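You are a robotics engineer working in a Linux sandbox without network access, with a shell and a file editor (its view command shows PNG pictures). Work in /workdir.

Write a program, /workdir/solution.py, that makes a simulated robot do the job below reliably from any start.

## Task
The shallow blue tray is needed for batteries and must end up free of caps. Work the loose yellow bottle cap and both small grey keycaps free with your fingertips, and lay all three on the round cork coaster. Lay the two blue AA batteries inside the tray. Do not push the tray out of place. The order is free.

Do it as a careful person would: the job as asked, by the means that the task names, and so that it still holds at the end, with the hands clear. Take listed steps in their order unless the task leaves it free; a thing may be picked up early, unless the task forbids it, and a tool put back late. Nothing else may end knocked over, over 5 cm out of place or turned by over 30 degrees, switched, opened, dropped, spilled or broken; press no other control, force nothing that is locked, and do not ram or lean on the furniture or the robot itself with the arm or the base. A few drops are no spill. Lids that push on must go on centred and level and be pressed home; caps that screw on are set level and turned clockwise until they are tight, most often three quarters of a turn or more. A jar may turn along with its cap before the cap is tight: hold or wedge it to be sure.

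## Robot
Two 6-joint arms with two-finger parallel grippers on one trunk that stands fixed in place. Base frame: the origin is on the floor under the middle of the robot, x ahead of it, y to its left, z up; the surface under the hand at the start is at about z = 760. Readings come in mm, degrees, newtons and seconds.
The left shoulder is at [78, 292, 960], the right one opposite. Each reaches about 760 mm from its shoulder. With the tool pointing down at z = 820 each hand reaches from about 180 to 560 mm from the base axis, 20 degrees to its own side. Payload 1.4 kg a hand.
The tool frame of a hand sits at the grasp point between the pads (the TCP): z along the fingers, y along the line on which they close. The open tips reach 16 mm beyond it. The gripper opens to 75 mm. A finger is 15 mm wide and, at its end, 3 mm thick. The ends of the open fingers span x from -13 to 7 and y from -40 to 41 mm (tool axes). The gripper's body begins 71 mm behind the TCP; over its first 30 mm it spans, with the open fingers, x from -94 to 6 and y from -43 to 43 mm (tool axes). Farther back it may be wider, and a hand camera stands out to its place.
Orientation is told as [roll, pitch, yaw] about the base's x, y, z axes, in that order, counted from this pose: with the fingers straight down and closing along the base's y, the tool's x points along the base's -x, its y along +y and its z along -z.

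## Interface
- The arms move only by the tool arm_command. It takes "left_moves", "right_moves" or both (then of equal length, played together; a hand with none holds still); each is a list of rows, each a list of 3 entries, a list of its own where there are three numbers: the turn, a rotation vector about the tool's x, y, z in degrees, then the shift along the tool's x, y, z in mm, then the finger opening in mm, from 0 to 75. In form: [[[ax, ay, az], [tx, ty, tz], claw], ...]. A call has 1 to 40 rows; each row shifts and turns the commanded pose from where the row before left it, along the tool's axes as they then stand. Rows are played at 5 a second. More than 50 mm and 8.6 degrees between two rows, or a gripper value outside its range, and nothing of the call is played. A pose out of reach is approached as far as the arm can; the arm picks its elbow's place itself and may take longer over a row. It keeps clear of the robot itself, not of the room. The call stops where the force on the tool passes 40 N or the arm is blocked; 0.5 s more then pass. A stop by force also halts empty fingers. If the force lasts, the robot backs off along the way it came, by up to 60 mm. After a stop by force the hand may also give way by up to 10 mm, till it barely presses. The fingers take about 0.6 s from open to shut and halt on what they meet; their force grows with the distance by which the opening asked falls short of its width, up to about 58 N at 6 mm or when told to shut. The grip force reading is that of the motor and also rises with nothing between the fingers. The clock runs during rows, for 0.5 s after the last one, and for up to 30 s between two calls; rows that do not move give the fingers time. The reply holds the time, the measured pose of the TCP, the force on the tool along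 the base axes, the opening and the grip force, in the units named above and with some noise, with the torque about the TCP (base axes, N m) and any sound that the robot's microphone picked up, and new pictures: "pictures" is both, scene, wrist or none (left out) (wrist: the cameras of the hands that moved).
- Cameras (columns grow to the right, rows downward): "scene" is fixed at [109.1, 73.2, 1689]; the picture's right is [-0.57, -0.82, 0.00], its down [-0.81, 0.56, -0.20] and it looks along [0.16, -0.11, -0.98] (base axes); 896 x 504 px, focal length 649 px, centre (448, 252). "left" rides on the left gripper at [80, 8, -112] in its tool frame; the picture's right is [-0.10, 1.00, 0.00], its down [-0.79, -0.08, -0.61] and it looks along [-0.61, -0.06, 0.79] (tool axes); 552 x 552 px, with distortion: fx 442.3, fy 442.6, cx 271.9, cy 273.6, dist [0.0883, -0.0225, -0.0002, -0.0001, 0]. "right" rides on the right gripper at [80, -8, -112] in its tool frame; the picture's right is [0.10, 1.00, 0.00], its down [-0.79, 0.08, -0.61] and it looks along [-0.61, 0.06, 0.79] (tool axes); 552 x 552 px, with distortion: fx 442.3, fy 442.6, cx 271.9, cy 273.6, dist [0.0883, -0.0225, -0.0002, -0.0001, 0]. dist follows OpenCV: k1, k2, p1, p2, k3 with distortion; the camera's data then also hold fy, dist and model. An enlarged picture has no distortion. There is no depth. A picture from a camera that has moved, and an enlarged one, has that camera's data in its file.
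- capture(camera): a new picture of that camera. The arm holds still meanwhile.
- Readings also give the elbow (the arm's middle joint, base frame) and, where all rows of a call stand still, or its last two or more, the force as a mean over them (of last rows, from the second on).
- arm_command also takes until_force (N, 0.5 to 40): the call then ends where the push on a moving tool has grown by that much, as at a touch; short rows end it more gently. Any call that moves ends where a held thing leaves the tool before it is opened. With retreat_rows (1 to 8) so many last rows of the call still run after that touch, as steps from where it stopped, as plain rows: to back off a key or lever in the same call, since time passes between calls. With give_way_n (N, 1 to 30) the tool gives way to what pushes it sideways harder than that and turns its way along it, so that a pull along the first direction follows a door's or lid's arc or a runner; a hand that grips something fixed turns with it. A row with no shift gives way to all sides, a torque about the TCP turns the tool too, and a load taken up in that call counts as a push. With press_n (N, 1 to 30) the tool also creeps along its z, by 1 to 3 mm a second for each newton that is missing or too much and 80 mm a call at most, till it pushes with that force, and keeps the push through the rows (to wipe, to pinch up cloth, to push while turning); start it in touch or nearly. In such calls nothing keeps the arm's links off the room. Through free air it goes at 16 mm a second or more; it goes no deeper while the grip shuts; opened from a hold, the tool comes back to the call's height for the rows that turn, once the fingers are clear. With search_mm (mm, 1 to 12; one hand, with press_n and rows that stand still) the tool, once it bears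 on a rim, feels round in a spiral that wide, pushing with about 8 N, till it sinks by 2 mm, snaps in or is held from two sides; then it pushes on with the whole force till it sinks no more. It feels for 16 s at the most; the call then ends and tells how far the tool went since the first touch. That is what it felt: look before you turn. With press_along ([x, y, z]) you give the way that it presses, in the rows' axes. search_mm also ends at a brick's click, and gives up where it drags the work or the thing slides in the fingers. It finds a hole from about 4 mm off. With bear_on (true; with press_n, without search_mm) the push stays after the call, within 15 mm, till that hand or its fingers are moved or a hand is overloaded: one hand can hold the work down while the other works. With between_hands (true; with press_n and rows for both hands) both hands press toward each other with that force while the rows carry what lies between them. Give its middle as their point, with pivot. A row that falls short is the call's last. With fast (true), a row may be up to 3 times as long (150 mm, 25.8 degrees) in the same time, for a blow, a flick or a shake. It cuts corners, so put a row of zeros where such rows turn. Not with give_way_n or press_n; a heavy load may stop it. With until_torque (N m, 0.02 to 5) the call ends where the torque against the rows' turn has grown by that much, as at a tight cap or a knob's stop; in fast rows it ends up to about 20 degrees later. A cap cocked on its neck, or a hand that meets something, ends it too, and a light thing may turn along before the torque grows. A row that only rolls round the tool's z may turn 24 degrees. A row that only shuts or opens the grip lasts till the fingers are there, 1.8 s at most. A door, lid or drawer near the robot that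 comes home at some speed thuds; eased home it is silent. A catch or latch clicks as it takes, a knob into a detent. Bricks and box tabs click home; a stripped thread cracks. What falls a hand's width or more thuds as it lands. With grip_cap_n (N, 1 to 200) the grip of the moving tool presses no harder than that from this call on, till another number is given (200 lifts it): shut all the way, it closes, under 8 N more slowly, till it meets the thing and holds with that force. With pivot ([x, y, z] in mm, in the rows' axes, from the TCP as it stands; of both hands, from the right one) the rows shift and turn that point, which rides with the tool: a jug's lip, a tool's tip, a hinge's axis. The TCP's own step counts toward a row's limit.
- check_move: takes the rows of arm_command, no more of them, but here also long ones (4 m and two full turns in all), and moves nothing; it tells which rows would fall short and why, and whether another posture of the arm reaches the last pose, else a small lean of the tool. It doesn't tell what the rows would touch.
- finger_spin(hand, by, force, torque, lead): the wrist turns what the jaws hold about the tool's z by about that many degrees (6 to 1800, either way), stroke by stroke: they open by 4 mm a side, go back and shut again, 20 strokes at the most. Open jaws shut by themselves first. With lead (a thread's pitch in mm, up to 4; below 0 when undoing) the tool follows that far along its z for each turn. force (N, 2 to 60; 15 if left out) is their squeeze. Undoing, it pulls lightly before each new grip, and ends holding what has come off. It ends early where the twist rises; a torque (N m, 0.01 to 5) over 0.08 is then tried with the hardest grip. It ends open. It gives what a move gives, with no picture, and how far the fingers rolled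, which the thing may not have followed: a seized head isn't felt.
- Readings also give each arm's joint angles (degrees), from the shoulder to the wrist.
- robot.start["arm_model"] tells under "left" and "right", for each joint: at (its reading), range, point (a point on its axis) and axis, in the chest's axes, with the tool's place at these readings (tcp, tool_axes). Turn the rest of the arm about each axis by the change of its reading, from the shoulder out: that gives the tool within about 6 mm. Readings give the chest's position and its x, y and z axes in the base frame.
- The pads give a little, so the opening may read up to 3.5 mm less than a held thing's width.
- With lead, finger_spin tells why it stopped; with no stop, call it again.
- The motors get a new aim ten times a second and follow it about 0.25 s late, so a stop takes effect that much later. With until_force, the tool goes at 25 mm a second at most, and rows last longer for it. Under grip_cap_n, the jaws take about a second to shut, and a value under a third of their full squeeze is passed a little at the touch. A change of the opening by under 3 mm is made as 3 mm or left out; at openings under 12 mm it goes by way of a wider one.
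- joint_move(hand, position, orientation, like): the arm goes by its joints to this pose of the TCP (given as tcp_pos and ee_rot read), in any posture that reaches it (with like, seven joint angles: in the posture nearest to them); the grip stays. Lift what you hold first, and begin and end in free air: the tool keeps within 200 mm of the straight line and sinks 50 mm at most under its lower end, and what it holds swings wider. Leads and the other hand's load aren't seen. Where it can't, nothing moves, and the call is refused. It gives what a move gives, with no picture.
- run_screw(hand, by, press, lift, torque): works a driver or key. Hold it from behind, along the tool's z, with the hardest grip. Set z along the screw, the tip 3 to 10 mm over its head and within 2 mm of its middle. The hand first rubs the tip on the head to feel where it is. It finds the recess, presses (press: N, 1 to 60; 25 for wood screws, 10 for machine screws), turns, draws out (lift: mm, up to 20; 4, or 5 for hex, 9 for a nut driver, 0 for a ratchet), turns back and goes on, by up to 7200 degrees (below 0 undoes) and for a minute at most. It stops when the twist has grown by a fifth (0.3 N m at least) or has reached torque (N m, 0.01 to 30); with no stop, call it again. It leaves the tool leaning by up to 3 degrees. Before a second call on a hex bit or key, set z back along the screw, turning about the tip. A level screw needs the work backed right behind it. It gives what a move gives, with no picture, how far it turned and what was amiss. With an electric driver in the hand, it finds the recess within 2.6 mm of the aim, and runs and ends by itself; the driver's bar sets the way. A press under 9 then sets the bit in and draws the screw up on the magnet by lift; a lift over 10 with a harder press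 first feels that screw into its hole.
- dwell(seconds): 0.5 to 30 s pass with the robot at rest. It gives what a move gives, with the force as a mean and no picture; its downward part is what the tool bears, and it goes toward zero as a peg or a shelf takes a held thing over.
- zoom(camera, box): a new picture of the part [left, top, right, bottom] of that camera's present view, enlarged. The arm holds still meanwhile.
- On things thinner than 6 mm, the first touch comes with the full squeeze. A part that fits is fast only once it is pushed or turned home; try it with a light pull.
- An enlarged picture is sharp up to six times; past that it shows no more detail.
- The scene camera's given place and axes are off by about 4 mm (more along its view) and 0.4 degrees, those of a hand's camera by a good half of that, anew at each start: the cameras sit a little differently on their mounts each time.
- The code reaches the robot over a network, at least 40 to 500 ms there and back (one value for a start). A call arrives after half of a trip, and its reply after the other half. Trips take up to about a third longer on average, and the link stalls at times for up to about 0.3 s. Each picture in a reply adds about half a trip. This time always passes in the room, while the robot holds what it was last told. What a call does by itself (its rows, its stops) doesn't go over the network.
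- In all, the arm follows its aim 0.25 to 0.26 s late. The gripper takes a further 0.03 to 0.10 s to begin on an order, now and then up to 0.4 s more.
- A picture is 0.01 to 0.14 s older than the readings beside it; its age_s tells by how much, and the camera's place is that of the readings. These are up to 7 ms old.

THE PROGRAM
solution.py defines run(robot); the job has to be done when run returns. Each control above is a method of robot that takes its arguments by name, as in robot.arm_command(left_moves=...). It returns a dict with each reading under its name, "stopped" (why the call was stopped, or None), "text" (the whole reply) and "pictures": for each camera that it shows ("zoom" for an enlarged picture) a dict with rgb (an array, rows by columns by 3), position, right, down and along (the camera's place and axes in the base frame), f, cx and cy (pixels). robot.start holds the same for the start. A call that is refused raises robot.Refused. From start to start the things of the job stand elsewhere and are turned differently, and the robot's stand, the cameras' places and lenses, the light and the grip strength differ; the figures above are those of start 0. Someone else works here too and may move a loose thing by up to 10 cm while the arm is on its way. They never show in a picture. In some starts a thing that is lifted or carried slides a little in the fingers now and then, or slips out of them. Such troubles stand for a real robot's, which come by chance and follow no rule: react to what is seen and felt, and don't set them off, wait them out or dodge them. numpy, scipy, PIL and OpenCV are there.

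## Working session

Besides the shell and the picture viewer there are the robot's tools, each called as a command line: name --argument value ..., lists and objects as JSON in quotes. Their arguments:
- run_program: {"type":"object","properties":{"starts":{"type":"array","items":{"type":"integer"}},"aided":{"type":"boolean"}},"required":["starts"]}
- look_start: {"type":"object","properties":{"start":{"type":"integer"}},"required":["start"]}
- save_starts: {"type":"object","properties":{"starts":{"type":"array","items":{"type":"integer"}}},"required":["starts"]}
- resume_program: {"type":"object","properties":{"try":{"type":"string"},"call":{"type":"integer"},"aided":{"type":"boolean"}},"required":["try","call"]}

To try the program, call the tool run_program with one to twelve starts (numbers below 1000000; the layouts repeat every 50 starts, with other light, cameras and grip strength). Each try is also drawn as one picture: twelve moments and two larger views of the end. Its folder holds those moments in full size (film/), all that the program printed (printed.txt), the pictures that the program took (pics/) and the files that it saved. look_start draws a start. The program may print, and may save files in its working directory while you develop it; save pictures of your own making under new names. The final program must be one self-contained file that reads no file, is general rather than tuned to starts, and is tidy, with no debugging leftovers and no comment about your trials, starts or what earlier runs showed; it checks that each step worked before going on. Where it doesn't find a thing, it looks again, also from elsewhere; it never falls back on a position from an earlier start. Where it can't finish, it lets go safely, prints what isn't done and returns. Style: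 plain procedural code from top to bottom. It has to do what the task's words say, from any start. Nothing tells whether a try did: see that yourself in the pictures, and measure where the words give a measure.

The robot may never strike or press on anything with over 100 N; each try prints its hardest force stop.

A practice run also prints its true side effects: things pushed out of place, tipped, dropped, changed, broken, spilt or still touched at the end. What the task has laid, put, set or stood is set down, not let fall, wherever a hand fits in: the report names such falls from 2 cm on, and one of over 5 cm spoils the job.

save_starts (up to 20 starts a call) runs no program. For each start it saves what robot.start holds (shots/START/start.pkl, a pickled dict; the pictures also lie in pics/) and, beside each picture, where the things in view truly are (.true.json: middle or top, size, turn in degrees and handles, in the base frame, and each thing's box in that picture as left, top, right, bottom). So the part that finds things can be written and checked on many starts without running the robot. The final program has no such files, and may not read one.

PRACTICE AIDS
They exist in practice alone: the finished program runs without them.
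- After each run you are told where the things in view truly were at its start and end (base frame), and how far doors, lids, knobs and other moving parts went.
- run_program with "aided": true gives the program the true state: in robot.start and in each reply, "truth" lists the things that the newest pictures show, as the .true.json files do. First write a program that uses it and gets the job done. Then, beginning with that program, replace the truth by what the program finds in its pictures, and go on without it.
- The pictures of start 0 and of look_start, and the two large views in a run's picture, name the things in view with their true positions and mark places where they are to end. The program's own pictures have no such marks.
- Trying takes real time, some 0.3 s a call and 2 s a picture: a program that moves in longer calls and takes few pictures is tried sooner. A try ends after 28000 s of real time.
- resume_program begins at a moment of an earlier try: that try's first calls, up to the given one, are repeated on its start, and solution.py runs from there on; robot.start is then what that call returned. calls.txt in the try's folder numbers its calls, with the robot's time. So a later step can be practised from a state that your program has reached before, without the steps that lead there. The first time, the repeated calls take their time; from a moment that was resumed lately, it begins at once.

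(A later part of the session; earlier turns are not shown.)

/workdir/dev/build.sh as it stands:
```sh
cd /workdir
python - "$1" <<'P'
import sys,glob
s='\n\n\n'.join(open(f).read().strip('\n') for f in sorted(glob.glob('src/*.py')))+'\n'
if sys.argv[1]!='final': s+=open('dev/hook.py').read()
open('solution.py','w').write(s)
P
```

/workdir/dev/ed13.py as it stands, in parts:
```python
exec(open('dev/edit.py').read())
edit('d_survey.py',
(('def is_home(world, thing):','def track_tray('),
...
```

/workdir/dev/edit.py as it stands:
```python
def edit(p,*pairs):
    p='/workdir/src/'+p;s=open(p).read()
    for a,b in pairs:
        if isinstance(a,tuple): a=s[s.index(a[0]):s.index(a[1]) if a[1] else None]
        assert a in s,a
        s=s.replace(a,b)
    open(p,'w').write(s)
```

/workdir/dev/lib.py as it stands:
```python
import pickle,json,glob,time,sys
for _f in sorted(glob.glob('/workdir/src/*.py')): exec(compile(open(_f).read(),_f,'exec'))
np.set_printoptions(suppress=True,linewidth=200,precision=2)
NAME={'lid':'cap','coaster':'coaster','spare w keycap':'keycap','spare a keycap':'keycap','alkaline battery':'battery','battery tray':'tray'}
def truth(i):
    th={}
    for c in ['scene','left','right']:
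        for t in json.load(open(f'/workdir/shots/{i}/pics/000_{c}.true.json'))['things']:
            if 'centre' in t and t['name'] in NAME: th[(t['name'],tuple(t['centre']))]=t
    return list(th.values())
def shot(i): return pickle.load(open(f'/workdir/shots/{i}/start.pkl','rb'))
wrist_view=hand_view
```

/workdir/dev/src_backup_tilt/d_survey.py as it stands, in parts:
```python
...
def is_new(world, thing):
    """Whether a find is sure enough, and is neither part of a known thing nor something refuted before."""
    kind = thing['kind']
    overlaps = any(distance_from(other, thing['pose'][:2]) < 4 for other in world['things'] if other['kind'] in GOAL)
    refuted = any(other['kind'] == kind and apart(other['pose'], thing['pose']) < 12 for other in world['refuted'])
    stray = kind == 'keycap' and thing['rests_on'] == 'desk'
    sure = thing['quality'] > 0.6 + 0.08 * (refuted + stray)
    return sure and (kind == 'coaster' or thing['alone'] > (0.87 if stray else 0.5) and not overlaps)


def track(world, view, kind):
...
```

```bash
cd /workdir && cat src/b_vision.py
```

```text
# ---------------------------------------------------------------- cameras

def make_camera(picture):
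    return {'position': np.array(picture['position'], float),
            'axes': np.array([picture['right'], picture['down'], picture['along']], float),
            'focal': np.array([picture['f'], picture.get('fy', picture['f'])]),
            'centre': np.array([picture['cx'], picture['cy']]), 'bend': picture.get('dist', (0.0, 0.0))[:2]}


def project(camera, points):
    seen = (points - camera['position']) @ camera['axes'].T
    flat = seen[..., :2] / np.maximum(seen[..., 2:], 1.0)
    square = np.minimum((flat ** 2).sum(axis=-1, keepdims=True), 1.5)
    stretch = 1 + camera['bend'][0] * square + camera['bend'][1] * square ** 2
    return flat * stretch * camera['focal'] + camera['centre']


def camera_on_tool(arm, picture):
    """A hand camera's place in its tool's frame."""
    position, axes, _ = forward(arm, arm['joints'])
    camera = make_camera(picture)
    place = (camera['position'] + arm['bias'] - position) @ axes + arm['mount']
    return dict(camera, position=place, axes=camera['axes'] @ axes)


def camera_in_world(arm, on_tool, offsets):
    position, axes, _ = forward(arm, arm['joints'] + offsets)
    return dict(on_tool, position=position + axes @ on_tool['position'], axes=on_tool['axes'] @ axes.T)


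def sample(image, pixels, outside=np.nan):
    pixels = pixels.astype(np.float32)
    return cv2.remap(image, pixels[..., 0], pixels[..., 1], cv2.INTER_LINEAR, borderValue=(outside,) * 3)


def blur(image, sigma):
    return cv2.GaussianBlur(image.astype(np.float32), (0, 0), sigma)


def disc(diameter):
    return cv2.getStructuringElement(cv2.MORPH_ELLIPSE, (int(diameter) | 1,) * 2)


def ramp(values, zero, one):
    return np.clip((values - zero) / (one - zero), 0, 1)


def blueness(rgb):
    return (rgb[..., 2] - rgb[..., 0]) / (rgb[..., 2] + rgb[..., 0] + 10)


def wood_colour(rgb):
    """The desk's colour where it is lit, by which a camera's pictures are balanced."""
    pixels = blur(rgb, 1.5).reshape(-1, 3)
    pixels = pixels[(blueness(pixels) < -0.23) & (pixels[:, 0] < 252) & (pixels[:, 1] > 0.65 * pixels[:, 0])]
    if len(pixels) < 1000:
        return WOOD
    return np.median(pixels[pixels[:, 1] >= np.median(pixels[:, 1])], axis=0)


def hand_mask(arm, on_tool, shape):
    """Where a hand hides the desk from its own camera."""
    parts = [finger_points(arm['width'], side, FINGER[k:k + 2, 0]) for side in (-1, 1) for k in (0, 1)]
    if arm['load']:
        parts.append(arm['load']['hull'])
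    mask = np.zeros(shape, np.uint8)
    for part in parts:
        cv2.fillConvexPoly(mask, cv2.convexHull(project(on_tool, part).round().astype(np.int32)), 1)
    mask[int(0.75 * shape[0]):] = 1
    return cv2.dilate(mask, np.ones((9, 9), np.uint8))


def arms_mask(arms, camera, shape):
    """Where the arms may hide the desk from the scene camera."""
    mask = np.zeros(shape, np.uint8)
    for arm in arms:
        position, axes = hand_pose(arm)
        for z in np.linspace(-220, -25, 8):
            centre = position + axes @ [-30, 0, z]
            depth = (centre - camera['position']) @ camera['axes'][2]
            if depth > 100:
                pixel = project(camera, centre).round().astype(int).tolist()
                cv2.circle(mask, pixel, int(65 * camera['focal'][0] / depth), 1, -1)
    return mask


def make_view(picture, camera, hidden, middle, span):
    """A colour-balanced picture of a part of the desk, with a map for each kind of thing of what looks like it."""
    sharp = blur(picture['rgb'] * (WOOD / wood_colour(picture['rgb'])), 0.8)
    rgb = blur(sharp, 0.8)
    blue = blueness(rgb)
    green_red = (rgb[..., 1] + 3) / (rgb[..., 0] + 3)
    green_blue = (rgb[..., 1] + 3) / (rgb[..., 2] + 3)
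    red = (np.log((rgb + 5) / (WOOD + 5)) @ CORK_TINT).astype(np.float32)
    red -= np.median(np.r_[red[(blue < -0.25) & (rgb[..., 1] > 50)], 0])
    maps = {'tray': ramp(blue, -0.15, 0.05) * ramp(green_blue, 1.3, 1.12) * ramp(green_blue, 0.7, 0.82),
            'coaster': ramp(blue, -0.2, -0.28) * ramp(red, 0.03, 0.055) * ramp(red, 0.25, 0.18),
            'cap': ramp(green_blue, 2.0, 2.6) * ramp(green_red, 0.58, 0.66),
            'battery': ramp(blue, -0.03, 0.09) * ramp(green_blue, 0.92, 0.76),
            'keycap': ramp(blue, -0.3, -0.2) * ramp(blue, 0.1, 0.0) * ramp(rgb[..., 1], 150, 110)}
    maps['ground'] = np.maximum(maps['tray'], ramp(blue, -0.2, -0.28) * ramp(rgb[..., 1], 35, 60))
    yellow = ramp(green_blue, 2.4, 4.2)
    laden = cv2.dilate(np.maximum(yellow, maps['keycap']), disc(5))
    dark = maps['keycap'] - 0.8 * np.log(sharp.max(axis=2) + 5)
    return {'camera': camera, 'sharp': sharp, 'blue': blue, 'red': red, 'yellow': yellow, 'laden': laden, 'dark': dark,
            'maps': maps, 'clear': (1 - hidden).astype(np.float32), 'middle': middle, 'span': span}


def hand_view(arm, picture):
    on_tool = camera_on_tool(arm, picture)
    camera = camera_in_world(arm, on_tool, arm['offsets'])
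    position, axes = hand_pose(arm)
    middle = position + axes[:, 2] * (DESK - position[2]) / axes[2, 2]
    sight = 0.55 * np.linalg.norm(camera['position'] - middle)
    hidden = hand_mask(arm, on_tool, picture['rgb'].shape[:2])
    view = make_view(picture, camera, hidden, middle[:2], (sight + 60, sight + 60))
    return dict(view, on_tool=on_tool, sight=sight)


def scene_view(arms, picture):
    camera = make_camera(picture)
    return make_view(picture, camera, arms_mask(arms, camera, picture['rgb'].shape[:2]), (400, 0), (260, 440))


# ---------------------------------------------------------------- finding things

def without_large_patches(likeness, width, area):
    """Drops from a map the patches that are too large to be the thing."""
    mask = cv2.morphologyEx((blur(likeness, 1.0) > 0.5).astype(np.uint8), cv2.MORPH_OPEN, disc(0.6 * width))
    _, labels, stats, _ = cv2.connectedComponentsWithStats(mask)
    large = (stats[labels, cv2.CC_STAT_AREA] > 4 * area) & (labels > 0)
    return likeness * (cv2.dilate(large.astype(np.uint8), disc(0.6 * width)) == 0)


def seen_share(view, thing):
    """How much of a thing's place shows in a view."""
    rim = contour(thing['kind'], 8.0, -1.0)
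    points = to_world(thing['pose'], np.vstack([rim, (rim + np.roll(rim, 1, axis=0)) * [0.35, 0.35, 0.5]]), DESK)
    return float(sample(view['clear'], project(view['camera'], points)[None], 0.0).mean())


def covered_by(view, things, margin, levels=(0.0, 14.0)):
    """The part of a picture that the outlines of some things cover, widened by a margin and between two levels."""
    mask = np.zeros(view['clear'].shape, np.uint8)
    for thing in things:
        rims = np.vstack([contour(thing['kind'], z, -margin) for z in levels])
        pixels = project(view['camera'], to_world(thing['pose'], rims, DESK))
        cv2.fillConvexPoly(mask, cv2.convexHull(pixels.round().astype(np.int32)), 1)
    return mask > 0


def spot(view, kind):
    """Rough poses of things of one kind, by matching their footprint on a plan of the desk."""
    cell = 1.25
    xs, ys = (np.arange(middle - half, middle + half, cell) for middle, half in zip(view['middle'], view['span']))
    level = DESK + 3 if kind == 'coaster' else PLAN_LEVEL
    grid = np.stack(np.meshgrid(xs, ys, [level], indexing='ij'), axis=-1)[:, :, 0]
    pixels = project(view['camera'], grid)
    clear = sample(view['clear'], pixels, 0.0) > 0.99
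    ground = sample(view['maps']['ground'], pixels, 0.0) * clear
    length, width, _, radius = SIZE[kind]
    length = SLEEVE if kind == 'battery' else length
    likeness = sample(view['maps'][kind], pixels, 0.0) * clear
    if kind == 'coaster':
        clear &= sample(view['laden'], pixels, 0.0) < 0.5
    holes = {'battery': 7, 'keycap': 7, 'tray': 36}.get(kind, 0)
    likeness = cv2.morphologyEx(likeness, cv2.MORPH_CLOSE, disc(holes / cell))
    likeness = without_large_patches(likeness, min(width, 30) / cell, length * width / cell ** 2)
    likeness = np.where(clear, likeness, 0.45 if kind == 'coaster' else 0.2).astype(np.float32)

    def zones(pose, points):
        edge = box_distance(to_local(pose, points), (length / 2, width / 2), radius)
        return edge < 0, (edge > 2) & (edge < 8)

    extent = int(0.7 * max(length, width) / cell) + 6
    steps = np.arange(-extent, extent + 1) * cell
    patch = np.stack(np.meshgrid(steps, steps, indexing='ij'), axis=-1)
    yaws = {'tray': np.arange(-90, 90, 6), 'battery': np.arange(-90, 90, 12)}.get(kind, [0])
    matches = []
    for yaw in yaws:
        inside, around = zones(np.array([0, 0, yaw]), patch)
        matches.append(cv2.filter2D(likeness, -1, inside / inside.sum() - around / around.sum()))
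    match, best_yaw = np.max(matches, axis=0), np.argmax(matches, axis=0)
    found = []
    while len(found) < COUNT[kind] + 3 and match.max() > 0.25:
        peak = np.unravel_index(match.argmax(), match.shape)
        thing = {'kind': kind, 'pose': np.r_[grid[peak][:2], yaws[best_yaw[peak]]], 'tilt': 0.0, 'rests_on': 'desk'}
        inside, around = zones(thing['pose'], grid)
        score = likeness[inside & clear].sum() / ((inside & clear).sum() + 1) - likeness[around].mean()
        edge = distance_from(thing, grid)
        alone = ground[(edge > 5) & (edge < 10)].mean()
        found.append(dict(thing, score=float(score), alone=float(alone), seen=seen_share(view, thing)))
        match[edge < 0.35 * width] = 0
    return found


def silhouette(camera, points):
    """Samples of a convex body's outline: its points in space, and the outward directions in the picture."""
    pixels = project(camera, points)
    hull = cv2.convexHull(pixels.astype(np.float32), returnPoints=False)[:, 0]
    samples, normals = [], []
    for a, b in zip(hull, np.roll(hull, -1)):
        run = pixels[b] - pixels[a]
        length = np.linalg.norm(run)
        normal = np.array([run[1], -run[0]]) / (length + 1e-9)
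        normal *= np.sign(normal @ (pixels[a] - pixels.mean(axis=0)))
        count = int(length / 3 + 0.6)
        for share in (np.arange(count) + 0.5) / max(count, 1):
            samples.append(points[a] + share * (points[b] - points[a]))
            normals.append(normal)
    return np.reshape(samples, (-1, 3)), np.reshape(normals, (-1, 2))


def trace_edges(view, likeness, pixels, normals, reach):
    """The edge along each normal, where the likeness drops: its pixel, and whether there is one."""
    def along(image, shifts):
        return sample(image, pixels[:, None] + normals[:, None] * shifts[..., None])

    shifts = np.arange(-reach - 2.5, reach + 2.6, 0.5)
    profile = along(likeness, shifts)
    drop = np.nan_to_num(profile[:, :-10] - profile[:, 10:]) * (1 - 0.3 * (shifts[5:-5] / reach) ** 2)
    rough = shifts[5:-5][drop.argmax(axis=1)]
    near = np.arange(-3, 3.1, 0.25)
    colours = np.nan_to_num(along(view['sharp'], rough[:, None] + near))
    change = colours[:, -1] - colours[:, 0]
    change -= 0.75 * change.mean(axis=1, keepdims=True)
    slope = np.diff((colours * change[:, None]).sum(axis=2), axis=1)
    slope = np.maximum(slope - 0.5 * slope.max(axis=1, keepdims=True), 0)
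    exact = rough + slope @ (near[1:] - 0.125) / (slope.sum(axis=1) + 1e-9)
    return pixels + normals * exact[:, None], drop.max(axis=1) > 0.3


def fit_outline(view, likeness, camera, outline, guess, spread, reaches):
    """Fits a model to the edges in a picture.

    camera(values) is the camera in the model's frame, and outline(values) gives samples of the model and their normals.
    The values are held to the guess by the matrix spread. Gives the values, their covariance, and the number of samples
    that lie on an edge with their share of those in view.
    """
    values, doubt, hits, share = guess, spread @ spread.T, 0, 0.0
    for reach in reaches:
        samples, normals = outline(values)
        if len(samples) < 8:
            return guess, doubt, 0, 0.0
        pixels = project(camera(values), samples)
        in_view = np.isfinite(sample(likeness, pixels[None])[0])
        edges, traced = trace_edges(view, likeness, pixels, normals, reach)
        if traced.sum() < 8:
            return guess, doubt, 0, 0.0
        samples, normals, edges = samples[traced], normals[traced], edges[traced]

        def misfit(scaled):
            miss = ((project(camera(guess + spread @ scaled), samples) - edges) * normals).sum(axis=1) / (reach / 5)
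            return np.r_[np.sign(miss) * np.sqrt(np.log1p(miss ** 2)), scaled]

        fit = least_squares(misfit, np.linalg.solve(spread, values - guess), method='lm', max_nfev=300)
        values = guess + spread @ fit.x
        doubt = spread @ np.linalg.inv(fit.jac.T @ fit.jac) @ spread.T
        hits = int((np.abs(fit.fun[:len(samples)]) < 1.3).sum())
        share = hits / max(in_view.sum(), 1)
    return values, doubt, hits, share


def visible(view, likeness):
    return np.where(view['clear'] > 0, likeness, np.nan).astype(np.float32)


def shifted(camera, pose, foot):
    """The camera as it stands in a thing's own frame."""
    turn = rotation([0, 0, pose[2]])
    return dict(camera, position=(camera['position'] - [pose[0], pose[1], foot]) @ turn, axes=camera['axes'] @ turn)


def gauge_mount(arm, view):
    """Finds by the fingertips how the hand camera sits on its mount."""
    likeness = 2 * (view['blue'] - np.log(view['sharp'][..., 1] + 5))
    likeness[view['blue'] > 0.03] = np.nan

    def camera(shift):
        return dict(view['on_tool'], position=view['on_tool']['position'] + shift)

    def outline(shift):
        parts = [silhouette(camera(shift), finger_points(arm['width'], side, FINGER[:2, 0])) for side in (-1, 1)]
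        samples, normals = (np.vstack(part) for part in zip(*parts))
        return samples[samples[:, 2] > 0], normals[samples[:, 2] > 0]

    shift, _, hits, share = fit_outline(view, likeness, camera, outline, np.zeros(3), 3.0 * np.eye(3), (16, 8, 4))
    if hits > 50 and share > 0.8:
        arm['mount'] = arm['mount'] + shift
        arm['mount_gauged'] = True


def gauge_on_tray(arm, view, guesses, yaw_spread):
    """Fits the tray's rim and the arm's joint offsets together. Gives the tray's pose, or None if no guess fits."""
    def camera(values):
        return shifted(camera_in_world(arm, view['on_tool'], values[3:]), values[:3], DESK)

    def outline(values):
        samples, normals = silhouette(camera(values), solid('tray'))
        return samples[samples[:, 2] > 9], normals[samples[:, 2] > 9]

    def surprise(fit):
        return np.linalg.norm(np.linalg.solve(spread[3:, 3:], fit[0][3:] - arm['offsets']))

    spread = np.diag([15.0, 15.0, yaw_spread, 0, 0, 0, 0, 0, 0])
    spread[3:, 3:] = np.linalg.cholesky(arm['doubt'] + 0.07 ** 2 * np.eye(6))
    likeness = visible(view, ramp(view['blue'], -0.15, 0.05))
    fits = [fit_outline(view, likeness, camera, outline, np.r_[guess, arm['offsets']], spread, (24, 12, 5, 3))
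            for guess in guesses]
    fits = [fit for fit in fits if fit[2] >= 45 and fit[3] >= 0.8 and surprise(fit) < 7]
    if not fits:
        return None
    values, doubt, _, _ = max(fits, key=lambda fit: fit[2] - 5 * surprise(fit))
    arm['offsets'], arm['doubt'] = values[3:], doubt[3:, 3:]
    view['camera'] = camera_in_world(arm, view['on_tool'], arm['offsets'])
    return values[:3]


def closeness(view, thing):
    """How many times larger a thing looks than from the usual distance."""
    return max(1.0, 220 / np.linalg.norm(view['camera']['position'] - [*thing['pose'][:2], DESK]))


def fit_coaster(view, thing):
    """Fits the coaster's rim, and gives the share of it that shows."""
    def camera(place):
        return shifted(view['camera'], np.r_[place, 0.0], DESK)

    def outline(place):
        return silhouette(camera(place), solid('coaster'))

    likeness = visible(view, np.where(view['laden'] < 0.5, ramp(blur(view['red'], 1.0), -0.01, 0.1), np.nan))
    place, _, hits, share = fit_outline(view, likeness, camera, outline, thing['pose'][:2], 8.0 * np.eye(2),
                                        closeness(view, thing) * np.array([18, 9, 7]))
    thing['pose'] = np.r_[place, 0.0]
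    return share * (hits > 30)


def fit_body(view, thing, guess, tilt=0.0):
    """Fits the outline of the bottle cap or a keycap at one tilt."""
    kind = thing['kind']
    if kind == 'keycap':
        likeness = view['dark']
    else:
        likeness = ramp(view['blue'], 0.1, -0.3) if thing['rests_on'] == 'tray' else view['yellow']
    if thing['rests_on'] == 'tray':
        likeness = np.where(view['over_rim'], likeness, np.nan)

    def camera(pose):
        return shifted(view['camera'], pose, FLOOR[thing['rests_on']])

    def outline(pose):
        return silhouette(camera(pose), tipped_solid(kind, tilt))

    spread = np.diag([5.0, 5.0, 25.0 if kind == 'keycap' else 0.1])
    pose, _, hits, share = fit_outline(view, visible(view, likeness), camera, outline, guess, spread,
                                       [9 * closeness(view, thing), 5, 4])
    return {'pose': pose, 'tilt': tilt, 'hits': hits, 'share': share}


def fit_cap(view, thing):
    """Fits the bottle cap's outline, and gives the share of it that shows."""
    thing.update(fit_body(view, thing, thing['pose']))
    return thing['share']


def shows_letter(view, keycap):
    """Whether there is a light mark where an upright keycap has its top."""
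    steps = np.arange(-6, 6.1, 0.5)
    face = np.stack(np.meshgrid(steps, steps, [SIZE['keycap'][2]]), axis=-1)[:, :, 0]
    pixels = project(view['camera'], to_world(keycap['pose'], face, FLOOR[keycap['rests_on']]))
    light = np.log(sample(view['sharp'], pixels, 0.0).min(axis=2) + 10)
    marks = cv2.morphologyEx(light, cv2.MORPH_TOPHAT, disc(19), borderType=cv2.BORDER_REPLICATE)
    return np.percentile(marks[5:-5, 5:-5], 90) > 0.25


def tipped_fits(view, keycap, slant):
    """Fits of a keycap upside down and on its side. What was spotted of it then is its upper face."""
    fits = [fit_body(view, keycap, np.r_[keycap['pose'][:2] + 3 * slant, yaw], UPSIDE_DOWN) for yaw in (0, 30, 60)]
    for yaw in range(0, 360, 45):
        place = to_world(np.r_[keycap['pose'][:2] + 7 * slant, yaw], [-5, 0, 0])
        fits.append(fit_body(view, keycap, np.r_[place[:2], yaw], ON_SIDE))
    return fits


def fit_keycap(view, thing):
    """Fits a keycap's outline, and gives the share of it that shows.

    One that shows no letter from above may be upside down, if it looks large, or on its side. A very slanting view
    does not tell, so there it is taken to lie as it did before.
    """
    def merit(fit):
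        size = (thing['score'] - 0.68) * (fit['tilt'] == UPSIDE_DOWN)
        return fit['share'] + size + 0.1 * any(fit is other for other in as_before)

    upright = [fit_body(view, thing, np.r_[thing['pose'][:2], yaw]) for yaw in (0, 30, 60)]
    best = max(upright, key=lambda fit: fit['hits'])
    as_before = [fit_body(view, thing, other['pose'], other['tilt']) for other in view['keycaps']
                 if other['tilt'] and apart(other['pose'], thing['pose']) < 20]
    ray = view['camera']['position'] - [*thing['pose'][:2], DESK]
    if np.hypot(*ray[:2]) > ray[2]:
        best = max(as_before, key=merit, default=best)
    elif thing['score'] > 0.3 and not shows_letter(view, dict(thing, **best)):
        sound = [fit for fit in tipped_fits(view, thing, ray[:2] / ray[2]) if fit['hits'] > 17 and fit['share'] > 0.6]
        best = max(as_before + sound, key=merit, default=best)
    else:
        best = max(as_before + [best], key=merit)
    thing.update(best)
    return best['share']


def sleeve_frame(camera):
    """For a camera in a battery's frame: the ways from the axis toward the camera and square to that."""
    toward = camera['position'] * [0, 1, 1]
    toward /= np.linalg.norm(toward)
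    return toward, np.cross(toward, [1, 0, 0])


def obliquity(camera):
    """For a camera in a battery's frame: the tangent of the angle by which it looks along the axis."""
    return camera['position'][0] / np.linalg.norm(camera['position'][1:])


def lengthwise(camera, along, lines):
    """The pixels of lines along a battery. Each line is given by its offset from the axis, in radii."""
    return project(camera, along[:, None] * [1, 0, 0] + BATTERY_RADIUS * lines[:, None])


def top_lines(camera):
    toward, across = sleeve_frame(camera)
    angles = np.radians(np.linspace(-40, 40, 9))[:, None]
    return np.cos(angles) * toward + np.sin(angles) * across


def sleeve_middle(view, camera):
    """How far along a battery's axis the middle of its blue sleeve lies."""
    along = np.arange(-50, 50.1, 0.5)
    pixels = lengthwise(camera, along, top_lines(camera))
    sleeve = np.percentile(sample(view['maps']['battery'], pixels, 0.0), 70, axis=0)
    offset = np.abs(along[:, None] - along) - SLEEVE / 2
    match = ((offset < 0) * 1.0 - ((offset > 0) & (offset < 6))) @ sleeve
    return along[np.argmax(np.where(np.abs(along) < 19, match, -np.inf))]


def band_ahead(view, camera, middle):
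    """Above zero if a battery's silver band seems to lie ahead of its sleeve, below zero if behind it.

    The end toward the camera counts for less, since its bare face looks like a band, too.
    """
    toward, across = sleeve_frame(camera)
    metal = []
    for side in (-1, 1):
        along = middle + side * (SLEEVE / 2 + np.arange(2.5, 10, 0.5))
        top = sample(view['blue'], lengthwise(camera, along, top_lines(camera)), 1.0)
        beside = sample(view['blue'], lengthwise(camera, along, toward + np.outer([-1.6, 1.6], across)), 1.0)
        stands_out = ramp(np.abs(top[:, None] - beside).min(axis=1), 0, 0.07)
        metal.append(((top > -0.3) & (top < 0.1)).mean() + stands_out.mean())
    return metal[1] - metal[0] - 0.65 * np.clip(obliquity(camera), -1, 1)


def fit_battery(view, thing):
    """Fits the flanks of a battery's sleeve, then finds its middle. Gives the share of the flanks that shows."""
    def camera(pose):
        return shifted(view['camera'], pose, FLOOR[thing['rests_on']] + BATTERY_RADIUS)

    def outline(pose):
        seen_from = camera(pose)
        across = sleeve_frame(seen_from)[1]
        sides = np.repeat([-1, 1], 21)[:, None]
        samples = np.tile(np.linspace(-13, 13, 21), 2)[:, None] * [1, 0, 0] + sides * SLEEVE_RADIUS * across
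        run = project(seen_from, samples + [1, 0, 0]) - project(seen_from, samples)
        normals = run[:, ::-1] * [1, -1] / np.linalg.norm(run, axis=1, keepdims=True)
        outward = project(seen_from, samples + sides * across) - project(seen_from, samples)
        return samples, normals * np.sign((normals * outward).sum(axis=1, keepdims=True))

    likeness = view['maps']['battery'] if thing['rests_on'] == 'tray' else ramp(view['blue'], -0.3, -0.05)
    pose, _, _, share = fit_outline(view, visible(view, likeness), camera, outline, thing['pose'],
                                    np.diag([3.0, 3.0, 15.0]), closeness(view, thing) * np.array([10, 7, 6]))
    axis = rotation([0, 0, pose[2]])[:, 0]
    middle = sleeve_middle(view, camera(pose))
    before = sum(other['band'] @ axis for other in view['batteries'] if apart(other['pose'], pose) < 20)
    ahead = band_ahead(view, camera(pose), middle) + 0.7 * before
    thing.update(pose=pose + (middle + np.copysign(BAND / 2, ahead)) * axis, band=ahead * axis)
    return share


def fit_held_battery(view, load):
    """Finds how a battery sits in the fingers along its axis, by the near edge of its sleeve.

    That holds only for one that is level, as from the desk, and is not seen end on.
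    """
    battery, on_tool = load['thing'], view['on_tool']
    turn = rotation([0, 0, battery['pose'][2]])
    axes = load['taken_at'][1].T @ turn
    place = on_tool['position'] - load['hull'].mean(axis=0)
    camera = dict(on_tool, position=place @ axes, axes=on_tool['axes'] @ axes)
    facing = np.sign(camera['position'][0])
    edge = facing * SLEEVE / 2 - np.copysign(BAND / 2, battery['band'] @ turn[:, 0])
    shifts = -facing * np.arange(-20, 20.1, 0.5)
    blue = np.median(sample(view['blue'], lengthwise(camera, edge + shifts, top_lines(camera)), 0.0), axis=0)
    step = np.convolve(blue, np.repeat([1, 0, -1], [8, 1, 8]) / 8, 'valid')
    if step.max() > 0.35 and battery['rests_on'] == 'desk' and abs(obliquity(camera)) < 2.4:
        load['hull'] += shifts[8 + step.argmax()] * axes[:, 0]
```

```bash
cd /workdir && cat src/a_geometry.py src/c_motion.py; cat dev/show.py; cat dev/tiltz.py
```

```text
"""Moves the bottle cap and both keycaps from the blue tray to the cork coaster, then lays both batteries in the tray.

The scene camera tells roughly where things are, and the hand cameras place them exactly. The tray's rim serves as the
gauge for each arm's joint offsets, and the fingertips as the gauge for each hand camera's mount.
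Units are mm, degrees and newtons. A thing's pose is (x, y, yaw) on the desk; a hand's pose is (position, tool axes).
"""
from functools import lru_cache
from heapq import heappop, heappush
from itertools import product

import cv2
import numpy as np
from scipy.optimize import least_squares
from scipy.spatial.transform import Rotation

DESK = 760.0
FLOOR = {'desk': DESK, 'tray': DESK + 3.6, 'coaster': DESK + 6.0}
TRAY_WALL = 4.5
PLAN_LEVEL = DESK + 9.0
BATTERY_RADIUS = 7.2
BAND = 11.6
SLEEVE = 37.5
SLEEVE_RADIUS = 6.8
WOOD = np.array([215.0, 170.0, 100.0])
CORK_TINT = np.array([1.0, -1.37, 0.4])

# Length, width, height and corner radius of each kind of thing, and how many of it there are.
SIZE = {'tray': (75.0, 110.0, 14.0, 6.0), 'coaster': (100.0, 100.0, 6.0, 50.0), 'cap': (31.5, 31.5, 13.0, 15.75),
        'battery': (50.5, 14.4, 14.4, 1.0), 'keycap': (18.0, 18.0, 9.0, 1.0)}
COUNT = {'tray': 1, 'coaster': 1, 'cap': 1, 'battery': 2, 'keycap': 2}
GOAL = {'cap': 'coaster', 'keycap': 'coaster', 'battery': 'tray'}

# A finger's cross-sections from the tip up: z, front x, back x and thickness in the tool frame.
FINGER = np.array([[16.0, 6.0, -6.0, 2.8], [-11.7, 6.6, -27.8, 7.2], [-60.0, 7.5, -68.0, 26.5]])
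GRIP_POINT = np.array([2.0, 0.0, 13.0])
GRIP_FORCE = 14.0
RELEASE_GAP = 3.5
AMPLE_ROOM = 7.0
BATTERY_LANE = 34.0
TIP_GAP = 3.9
TOP_WIDTH = {'cap': 31.5, 'keycap': 13.0, 'battery': 14.4}
KEYCAP_TAPER = 0.53
FIRM_WIDTH = 16.0
ON_SIDE, UPSIDE_DOWN = 105.5, 180.0
APPROACH = 55.0
HOVER = 20.0
CARRY = 26.0
LEANS = (5, 12, 19, 26, 33, 40)
RIGHTING_LEANS = ((-28, 40), (-21, 40), (40, -28), (33, -28))

FINGERS_DOWN = np.diag([-1.0, 1.0, -1.0])
JOINTS = [0, 1, 3, 4, 5, 6]
FAST, STEADY, SLOW = 45.0, 25.0, 8.0
FRICTION_LAG = np.array([0.15, 0.68, 0.45, 0.33, 0.2, 0.22])
OFFSET_SPREAD = np.array([1.0, 1.5, 2.0, 2.5, 1.5, 3.0])
TCP_SPREAD = 7.0
NEAR_BODY = 335.0
ELBOW_UP = np.array([0.0, 45.0, 80.0, 35.0, 90.0, 0.0])
JOINT_MARGIN = np.array([[10, 10], [10, 10], [27, 12], [12, 14], [25, 25], [10, 10]])


# ---------------------------------------------------------------- geometry

def rotation(vector):
    return cv2.Rodrigues(np.radians(np.array(vector, float)))[0]


def tool_axes(yaw, lean=0.0, roll=0.0):
    """Fingers down, with their tips leaning forward by lean and to the left by roll, all turned by yaw."""
    return rotation([0, 0, yaw]) @ rotation([roll, 0, 0]) @ rotation([0, -lean, 0]) @ FINGERS_DOWN


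def turn_between(axes, other):
    """The rotation vector, in the first axes, that leads to the other ones."""
    return Rotation.from_matrix(axes.T @ other).as_rotvec(degrees=True)


def raised(pose, height):
    return pose[0] + [0, 0, height], pose[1]


def apart(a, b):
    return float(np.hypot(a[0] - b[0], a[1] - b[1]))


def alike(pose, other):
    """Whether two poses of a hand are nearly the same, their height apart."""
    return apart(pose[0], other[0]) < 7 and np.trace(pose[1].T @ other[1]) > 1 + 2 * np.cos(np.radians(5))


def wrapped(angle, period=360.0):
    return (angle + period / 2) % period - period / 2


def turned(thing, yaw):
    """By how much a thing is turned from a yaw, its symmetry allowed for."""
    period = {'keycap': 90, 'battery': 180}.get(thing['kind'])
    return abs(wrapped(thing['pose'][2] - yaw, period)) if period else 0.0


def to_world(pose, points, foot=0.0):
    return np.asarray(points, float) @ rotation([0, 0, pose[2]]).T + [pose[0], pose[1], foot]


def to_local(pose, points):
    return (np.asarray(points, float)[..., :2] - pose[:2]) @ rotation([0, 0, pose[2]])[:2, :2]


def box_distance(points, half, radius):
    """Signed distance of points from a rounded box about the origin; below zero inside."""
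    beyond = np.abs(points) - (np.asarray(half) - radius)
    return np.linalg.norm(np.maximum(beyond, 0), axis=-1) + np.minimum(beyond.max(axis=-1), 0) - radius


def distance_from(thing, points):
    length, width, _, radius = SIZE[thing['kind']]
    return box_distance(to_local(thing['pose'], points), (length / 2, width / 2), radius)


def contour(kind, z=0.0, inset=0.0):
    """A thing's outline at one height, in its own frame."""
    length, width, _, radius = SIZE[kind]
    angles = np.radians((np.linspace(0, 90, 7) + 90 * np.arange(4)[:, None]).ravel())
    corners = np.repeat([[1, 1], [-1, 1], [-1, -1], [1, -1]], 7, axis=0)
    radius = max(radius - inset, 1.0)
    points = corners * (np.array([length, width]) / 2 - inset - radius) + radius * np.c_[np.cos(angles), np.sin(angles)]
    return np.c_[points, np.full(len(points), z)]


def solid(kind):
    """Points whose convex hull is the thing."""
    if kind == 'battery':
        length, width = SIZE[kind][:2]
        return np.array([(x, width / 2 * np.cos(angle), width / 2 * (1 + np.sin(angle)))
                         for x in np.linspace(-length / 2, length / 2, 7) for angle in np.radians(range(0, 360, 45))])
    layers = {'tray': [(14, 1), (13.7, 0.3), (13, 0), (0, 0)], 'cap': [(13, 2.8), (12.2, 0.9), (10.2, 0), (0, 0)],
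              'keycap': [(9, 2.7), (0, 0.3)], 'coaster': [(6, 0), (0, 0)]}
    return np.vstack([contour(kind, z, inset) for z, inset in layers[kind]])


@lru_cache(maxsize=16)
def tipped_solid(kind, tilt):
    """The same for a thing that is tipped over, with its top toward its x, as a keycap may be after a fall."""
    points = solid(kind) @ rotation([0, tilt, 0]).T
    return points - [0, 0, points[:, 2].min()]


def body(thing):
    return tipped_solid(thing['kind'], thing['tilt'])


def top_of(thing):
    """The direction in which a thing's top faces."""
    return (rotation([0, 0, thing['pose'][2]]) @ rotation([0, thing['tilt'], 0]))[:, 2]


def finger_points(opening, side, levels, across=2):
    """Points on the inner and outer face of one finger at the given tool z levels."""
    points = []
    for z in levels:
        front, back, thickness = (np.interp(-z, -FINGER[:, 0], FINGER[:, k]) for k in (1, 2, 3))
        points += [(x, side * (opening / 2 + y), z) for x in np.linspace(front, back, across) for y in (0, thickness)]
    return np.array(points)


# ---------------------------------------------------------------- kinematics

def make_arm(start, name):
    model = start['arm_model'][name]
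    part = {key: np.array(model[key], float)[JOINTS] for key in ('at', 'range', 'point', 'axis')}
    arm = {'name': name, 'zero': part['at'], 'range': part['range'], 'points': part['point'],
           'axes': part['axis'] / np.linalg.norm(part['axis'], axis=1, keepdims=True),
           'chest': np.array(start['chest position'], float), 'tcp': np.array(model['tcp'], float),
           'tool': Rotation.from_matrix(np.transpose(model['tool_axes'])).as_matrix(),
           'offsets': np.zeros(6), 'bias': np.zeros(3), 'mount': np.zeros(3), 'sag': np.zeros(6),
           'side': 1 if name == 'left' else -1, 'opening': 75.0, 'load': None, 'parked': False, 'gauged': False,
           'mount_gauged': False}
    take_readings(arm, start)
    shift = forward(arm, ELBOW_UP)[2][:3] / TCP_SPREAD
    arm['doubt'] = np.linalg.inv(np.diag(OFFSET_SPREAD ** -2) + shift.T @ shift)
    arm['aim'] = arm['joints']
    return arm


def take_readings(arm, reply):
    name = arm['name']
    axes = Rotation.from_euler('xyz', reply[name + '_ee_rot'], degrees=True).as_matrix() @ FINGERS_DOWN
    read = reply[name + '_tcp_pos'] + arm['bias'], axes
    arm['joints'] = inverse(arm, read, np.array(reply[name + '_joint angles'], float)[JOINTS])[0]
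    arm['width'] = reply[name + '_width']
    arm['lift_force'] = reply[name + '_contact_force'][2]


def forward(arm, joints):
    """The TCP's position, the tool's axes, and the TCP's shift and turn for a degree of each joint."""
    turn, shift, axes, points = np.eye(3), arm['chest'] + arm['bias'], [], []
    for axis, point, angle in zip(arm['axes'], arm['points'], joints - arm['zero']):
        axes.append(turn @ axis)
        points.append(turn @ point + shift)
        step = rotation(axis * angle)
        shift = shift + turn @ (point - step @ point)
        turn = turn @ step
    position = turn @ arm['tcp'] + shift
    return position, turn @ arm['tool'], np.hstack([np.radians(np.cross(axes, position - points)), axes]).T


def inverse(arm, pose, joints):
    """Joint angles for a pose, and whether they reach it."""
    weight = np.array([1, 1, 1, 3.5, 3.5, 3.5])
    for _ in range(30):
        position, axes, jacobian = forward(arm, joints)
        error = weight * np.r_[pose[0] - position, axes @ turn_between(axes, pose[1])]
        if np.linalg.norm(error) < 0.02:
            return joints, True
        jacobian = weight[:, None] * jacobian
        step = np.linalg.solve(jacobian.T @ jacobian + 0.01 * np.eye(6), jacobian.T @ error)
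        joints = joints + step * min(1.0, 25 / np.abs(step).max())
    return joints, False


def hand_pose(arm):
    """Where the hand truly is: the readings, corrected by the joint offsets."""
    return forward(arm, arm['joints'] + arm['offsets'])[:2]


def bearing(arm, point):
    """The direction of a point from the arm's first axis."""
    way = np.asarray(point)[:2] - (arm['chest'] + arm['bias'] + arm['points'][0])[:2]
    return np.degrees(np.arctan2(way[1], way[0]))


def joints_for(arm, pose):
    """Elbow-up joint angles for a pose, and whether they reach it."""
    way = bearing(arm, pose[0])
    twist = wrapped(np.degrees(np.arctan2(-pose[1][0, 1], pose[1][1, 1])) - way)
    return inverse(arm, pose, ELBOW_UP + [-arm['side'] * way, 0, 0, 0, 0, arm['side'] * twist])


def strain(arm, pose):
    """What it costs to take a pose: a stretched arm moves coarsely, and a pose out of reach costs without end."""
    joints, reached = joints_for(arm, pose)
    joints = joints - arm['offsets']
    spare = np.c_[joints - arm['range'][:, 0], arm['range'][:, 1] - joints]
    return 0.1 * max(0.0, 55 - joints[2]) if reached and (spare > JOINT_MARGIN).all() else np.inf
# ---------------------------------------------------------------- moving

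def rows_to(arm, aim, pace):
    """Rows along a straight line from the arm's present aim to a new one. The tool turns as the joints turn it."""
    def turns(count):
        axes = [forward(arm, joints)[1] for joints in np.linspace(arm['aim'], aim, count + 1)]
        return [(before, turn_between(before, after)) for before, after in zip(axes, axes[1:])]

    way = forward(arm, aim)[0] - forward(arm, arm['aim'])[0]
    turn = 10 * max(np.linalg.norm(vector) for _, vector in turns(10))
    count = int(min(max(np.linalg.norm(way) / pace, turn / 7) + 1, 38))
    return [[vector.tolist(), (way @ axes / count).tolist(), arm['opening']] for axes, vector in turns(count)]


def clears_body(robot, arm, pose):
    """Whether a pose leaves a margin to the robot's own body. Near that, the robot is asked."""
    if pose[0][0] > NEAR_BODY:
        return True
    aim = joints_for(arm, (pose[0] - [6, 0, 8], pose[1]))[0] - arm['offsets']
    return 'last pose' not in robot.check_move(**{arm['name'] + '_moves': rows_to(arm, aim, FAST)})['text']


def best_reached(robot, arm, ways, height):
    """The way with the most merit, once its strain is taken off; it has to be in reach from a height above, too."""
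    queue = sorted((-way['merit'], k, False) for k, way in enumerate(ways))
    while queue and queue[0][0] < np.inf:
        cost, k, rated = heappop(queue)
        pose = ways[k]['pose']
        if not rated:
            heappush(queue, (cost + strain(arm, pose) - 0.1, k, True))
        elif strain(arm, raised(pose, height)) < np.inf and clears_body(robot, arm, pose):
            return dict(ways[k], merit=-cost - 0.1)
    return None


def still_rows(arm, count):
    return [[[0.0, 0.0, 0.0], [0.0, 0.0, 0.0], arm['opening']]] * count


def play(robot, arm, rows, **options):
    """Plays rows and tells whether they ran to their end. If not, the robot aims anew at where the hand is."""
    gentle = arm['load'] or arm['opening'] == 0
    reply = robot.arm_command(**{arm['name'] + '_moves': rows}, grip_cap_n=GRIP_FORCE if gentle else 200, **options)
    take_readings(arm, reply)
    arm['picture'] = reply['pictures'].get(arm['name'])
    arm['parked'] = False
    if reply['stopped'] or 'out of reach' in reply['text']:
        arm['aim'] = arm['joints']
        return False
    return True


def move(robot, arm, pose, pace=FAST, may_touch=False):
    """Takes the hand to a pose. Each joint is aimed past its goal by as much as friction and sag hold it back."""
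    wanted = joints_for(arm, pose)[0] - arm['offsets']
    change = wanted - arm['joints']
    aim = np.where(np.abs(change) > 0.08, wanted + np.sign(change) * FRICTION_LAG + arm['sag'], arm['aim'])
    rows = rows_to(arm, aim, pace) + still_rows(arm, 1)
    arm['aim'] = aim
    arrived = play(robot, arm, rows)
    if arrived and not may_touch:
        trust = 0.45 * (np.abs(change) > 0.08) if pace <= SLOW else 0.35 * (np.abs(change) > 1.5)
        arm['sag'] = arm['sag'] + trust * np.clip(wanted - arm['joints'], -0.6, 0.6)
    return arrived


def set_fingers(robot, arm, opening):
    """Opens or shuts the fingers. That shakes the joints, so these are first relieved of their lead."""
    aim = arm['aim'] + np.clip(arm['joints'] + arm['sag'] - arm['aim'], -FRICTION_LAG, FRICTION_LAG)
    rows = rows_to(arm, aim, SLOW) + still_rows(arm, 2)
    arm['aim'], arm['opening'] = aim, float(opening)
    play(robot, arm, rows + still_rows(arm, 6))


def lower(robot, arm, pose, depth=0.0):
    """Goes straight down in steps to a pose, or some depth beyond it, unless the hand bears on something before.

    Well above the pose a sticking joint can feign that, so there it takes two steps to tell. Gives the height left.
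    """
    for height in (17.0, 13.0):
        move(robot, arm, raised(pose, height), SLOW)
    for _ in range(3):
        if apart(hand_pose(arm)[0], pose[0]) > 1.8:
            move(robot, arm, raised(pose, 13.0), SLOW)
    lagging = False
    for height in (7.0, 3.0, 0.0, -3.0, -6.0, -9.0):
        arrived = move(robot, arm, raised(pose, height), SLOW, may_touch=height <= 0)
        left_over = hand_pose(arm)[0][2] - pose[0][2]
        lagged, lagging = lagging, left_over > height + (4.5 if height >= 0 else 2.0)
        bears = not arrived or lagging and (lagged or left_over < 4)
        if bears or left_over < (1.8 if height <= 0 else 0.5) - depth:
            break
    return left_over


def rise(robot, arm, height):
    """Goes straight up till the fingertips are that high over the desk."""
    pose = hand_pose(arm)
    short = DESK + height - tip_height(pose, arm['width'])
    if short > 5:
        move(robot, arm, raised(pose, short), SLOW)


def park(robot, arm):
    if not arm['parked']:
        rise(robot, arm, 40.0)
        arm['opening'] = 75.0
        arm['parked'] = move(robot, arm, (np.array([230.0, 310.0 * arm['side'], 980.0]), tool_axes(0.0)))


def make_way(robot, world, arm):
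    """Parks the other arm."""
    for other in world['arms']:
        if other is not arm and not other['load']:
            park(robot, other)


exec(open('dev/lib.py').read())
import copy,os;ROUGH=os.environ.get('R')
# usage: show.py run:view ... ; redraws the survey of these views
def views(run):
    return [l for l in pickle.load(open(glob.glob(f'runs/{run}')[0]+'/log.pkl','rb')) if l[0]=='view']
def redo(l):
    arm=copy.deepcopy(l[1]);arm.setdefault('bias',np.zeros(3));world=copy.deepcopy(l[2]);world.setdefault('failed_grips',[]);world['arms']=[arm];[t.setdefault('tilt',0.) for t in world['things']];v=hand_view(arm,arm['picture']);track_tray(world,arm,v);add_context(world,v);return arm,world,v
if __name__=='__main__':
    o=[];C={}
    for a in sys.argv[1:]:
        run,k=a.split(':');C.setdefault(run,None);C[run]=C[run] or views(run);arm,world,v=redo(C[run][int(k)])
        im=np.clip(v['sharp']*1.1,0,255).astype(np.uint8)[:400].copy();im[cv2.Canny((v['clear'][:400]*255).astype(np.uint8),50,100)>0]=(90,90,255);txt=[]
        for kind in('coaster','battery','cap','keycap'):
            for t in measure(world,v,kind)+[dict(t,quality=0) for t in spot(v,kind) if apart(t['pose'],v['middle'])<40 and kind!='coaster' and ROUGH]:
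                z=FLOOR[t.get('rests_on','desk')];P=to_world(t['pose'],body(t) if kind!='coaster' else contour(kind,6),z)
                cv2.polylines(im,[cv2.convexHull(project(v['camera'],P).round().astype(np.int32))],True,(255,0,0) if t['quality']>.6 else (255,255,255),1)
                txt.append(f"{kind[:3]}{np.round(t['pose']).astype(int).tolist()}{'T%d'%t['tilt'] if t['tilt'] else ''} q{t['quality']:.2f} s{t['score']:.2f} a{t['alone']:.2f} v{t['seen']:.2f}")
        cv2.putText(im,a[-12:],(5,395),0,.5,(255,255,255),1);o.append(im);print(a,'; '.join(txt))
    while len(o)%3:o.append(o[0]*0)
    cv2.imwrite('dev/v.png',np.vstack([np.hstack(o[k:k+3]) for k in range(0,len(o),3)])[:,:,::-1])
exec(open('dev/show.py').read().split("if __name__")[0])
# posture check of keycap finds against the truth
import collections;N=collections.Counter();step=int(os.environ.get('S',1))
for run in [r.split('/')[-1] for a in sys.argv[1:] for r in sorted(glob.glob('runs/'+a))]:
    o=[]
    for k,l in enumerate(views(run)):
        T=[t for t in l[3] or [] if 'keycap' in t['name'] and 'centre' in t and t['centre'][2]<776]
        if not l[1]['gauged'] or (k>45 and k%step): continue
        arm,world,v=redo(l)
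        for f in measure(world,v,'keycap'):
            t=min(T,key=lambda t:apart(t['centre'],f['pose']),default=None)
            if t is None or apart(t['centre'],f['pose'])>16:
                if is_new(world,f) : o.append(f"JUNK@{k}{np.round(f['pose'][:2]).astype(int).tolist()}T{f['tilt']:.0f}q{f['quality']:.2f}a{f['alone']:.2f}")
                continue
            a=min((0,105.5,180),key=lambda x:abs(x-t['tilt']));N[a,f['tilt']]+=1
            if a!=f['tilt']: o.append(f"@{k}:{a:.0f}>{f['tilt']:.0f}q{f['quality']:.2f}")
            elif a==105.5:
                e=abs(wrapped(f['pose'][2]-t['yaw'],90));N['sideyaw',e<8]+=1
    print(run,*o,flush=True)
print(dict(N))
```

```bash
cd /workdir && export OMP_NUM_THREADS=1 OPENBLAS_NUM_THREADS=1 && python dev/show.py 028_start237:6 028_start239:6 028_start250:6 025_start216:11
```

```text
028_start237:6 cap[452, -16, 0] q0.88 s0.87 a0.86 v1.00; key[468, 37, -1] q0.89 s0.62 a0.96 v1.00; key[438, 38, 0] q0.85 s0.70 a1.00 v1.00; key[475, 52, 90]T180 q0.64 s0.47 a0.57 v1.00
028_start239:6 cap[389, -72, 0] q0.83 s0.90 a0.84 v1.00; key[376, -18, -1] q0.89 s0.70 a1.00 v1.00; key[406, -19, -1] q0.87 s0.58 a0.95 v1.00; key[413, -3, 7]T180 q0.70 s0.45 a0.51 v0.96
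028_start250:6 cap[453, -15, 0] q0.90 s0.90 a0.84 v1.00; key[439, 38, 0] q0.88 s0.77 a1.00 v1.00; key[469, 38, 0] q0.88 s0.61 a0.94 v1.00; key[476, 53, -2]T180 q0.66 s0.51 a0.60 v1.00
025_start216:11 cap[453, -26, 0] q0.95 s0.82 a0.59 v1.00; key[477, -22, 2]T180 q0.61 s0.58 a0.81 v1.00
```

View /workdir/dev/v.png

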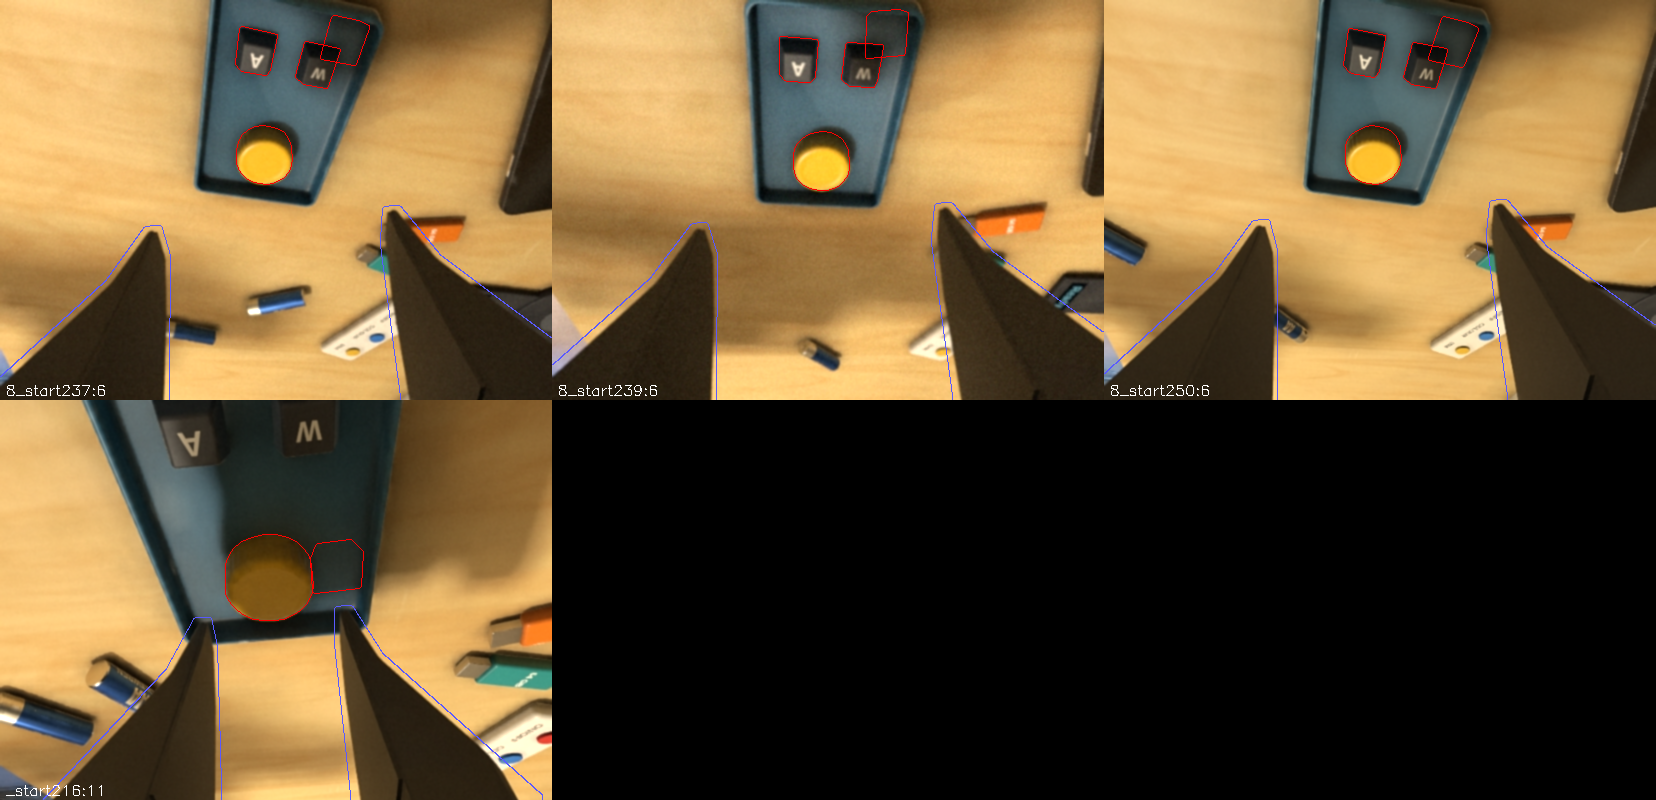

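```bash
cd /workdir && export OMP_NUM_THREADS=1 OPENBLAS_NUM_THREADS=1 && python - <<'P'
exec(open('dev/edit.py').read())
edit('d_survey.py',("""    sure = thing['quality'] > 0.6 + 0.08 * (refuted + stray)
    return sure and (kind == 'coaster' or thing['alone'] > (0.87 if stray else 0.5) and not overlaps)
""","""    sure = thing['quality'] > 0.6 + 0.08 * (refuted + stray)
    alone = thing['alone'] > (0.87 if stray else 0.7 if thing['tilt'] else 0.5)
    return sure and (kind == 'coaster' or alone and not overlaps)
"""))
P
bash dev/build.sh dev; (timeout 500 python dev/tiltz.py '028_start237' '028_start239' '028_start250' '025_start216' 2>&1 | tail -8) & (timeout 500 python dev/tiltz.py '032*' '033*' 2>&1 | tail -8) & wait
```

```text
032_start261 @2:180>0q0.79 @14:106>0q0.50 @15:106>0q0.72
033_start263 @2:106>0q0.58
{(0, 0.0): 23, (180, 0.0): 1, (180, 180.0): 5, (105.5, 0.0): 3, (105.5, 105.5): 9, ('sideyaw', np.True_): 9}
028_start237
028_start239
028_start250
025_start216 JUNK@11[477, -22]T180q0.61a0.81
{(0, 0.0): 80}
```

```bash
cd /workdir && bash dev/build.sh final && python -m py_compile solution.py && (python -m pyflakes solution.py 2>/dev/null || true) && awk 'length>120' solution.py | wc -l && wc -l solution.py && grep -nE "truth|open\(|pickle|imwrite|print\(|start[0-9]|import " solution.py; python - <<'P'
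import ast,re
s=open('/workdir/solution.py').read();t=ast.parse(s)
names=[n.name for n in t.body if isinstance(n,ast.FunctionDef)]+[x.id for n in t.body if isinstance(n,ast.Assign) for tg in n.targets for x in ast.walk(tg) if isinstance(x,ast.Name)]
print('unused:',[n for n in names if len(re.findall(r'\b'+n+r'\b',s))<2])
P
tail -15 solution.py
```

```text
0
1470 solution.py
7:from functools import lru_cache
8:from heapq import heappop, heappush
9:from itertools import product
11:import cv2
12:import numpy as np
13:from scipy.optimize import least_squares
14:from scipy.spatial.transform import Rotation
1465:        print('A call was refused:', refusal)
1470:    print('Not done: ' + '; '.join(problems) if problems else 'Done.')
unused: []
            let_go(robot, world, grip['arm'])


def run(robot):
    world = {'arms': [make_arm(robot.start, name) for name in ('left', 'right')], 'things': [], 'refuted': [],
             'failed_grips': [], 'last_place': {}}
    try:
        do_job(robot, world)
    except robot.Refused as refusal:
        print('A call was refused:', refusal)
    for arm in world['arms']:
        let_go(robot, world, arm)
        park(robot, arm)
    problems = unfinished(world)
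    print('Not done: ' + '; '.join(problems) if problems else 'Done.')
```

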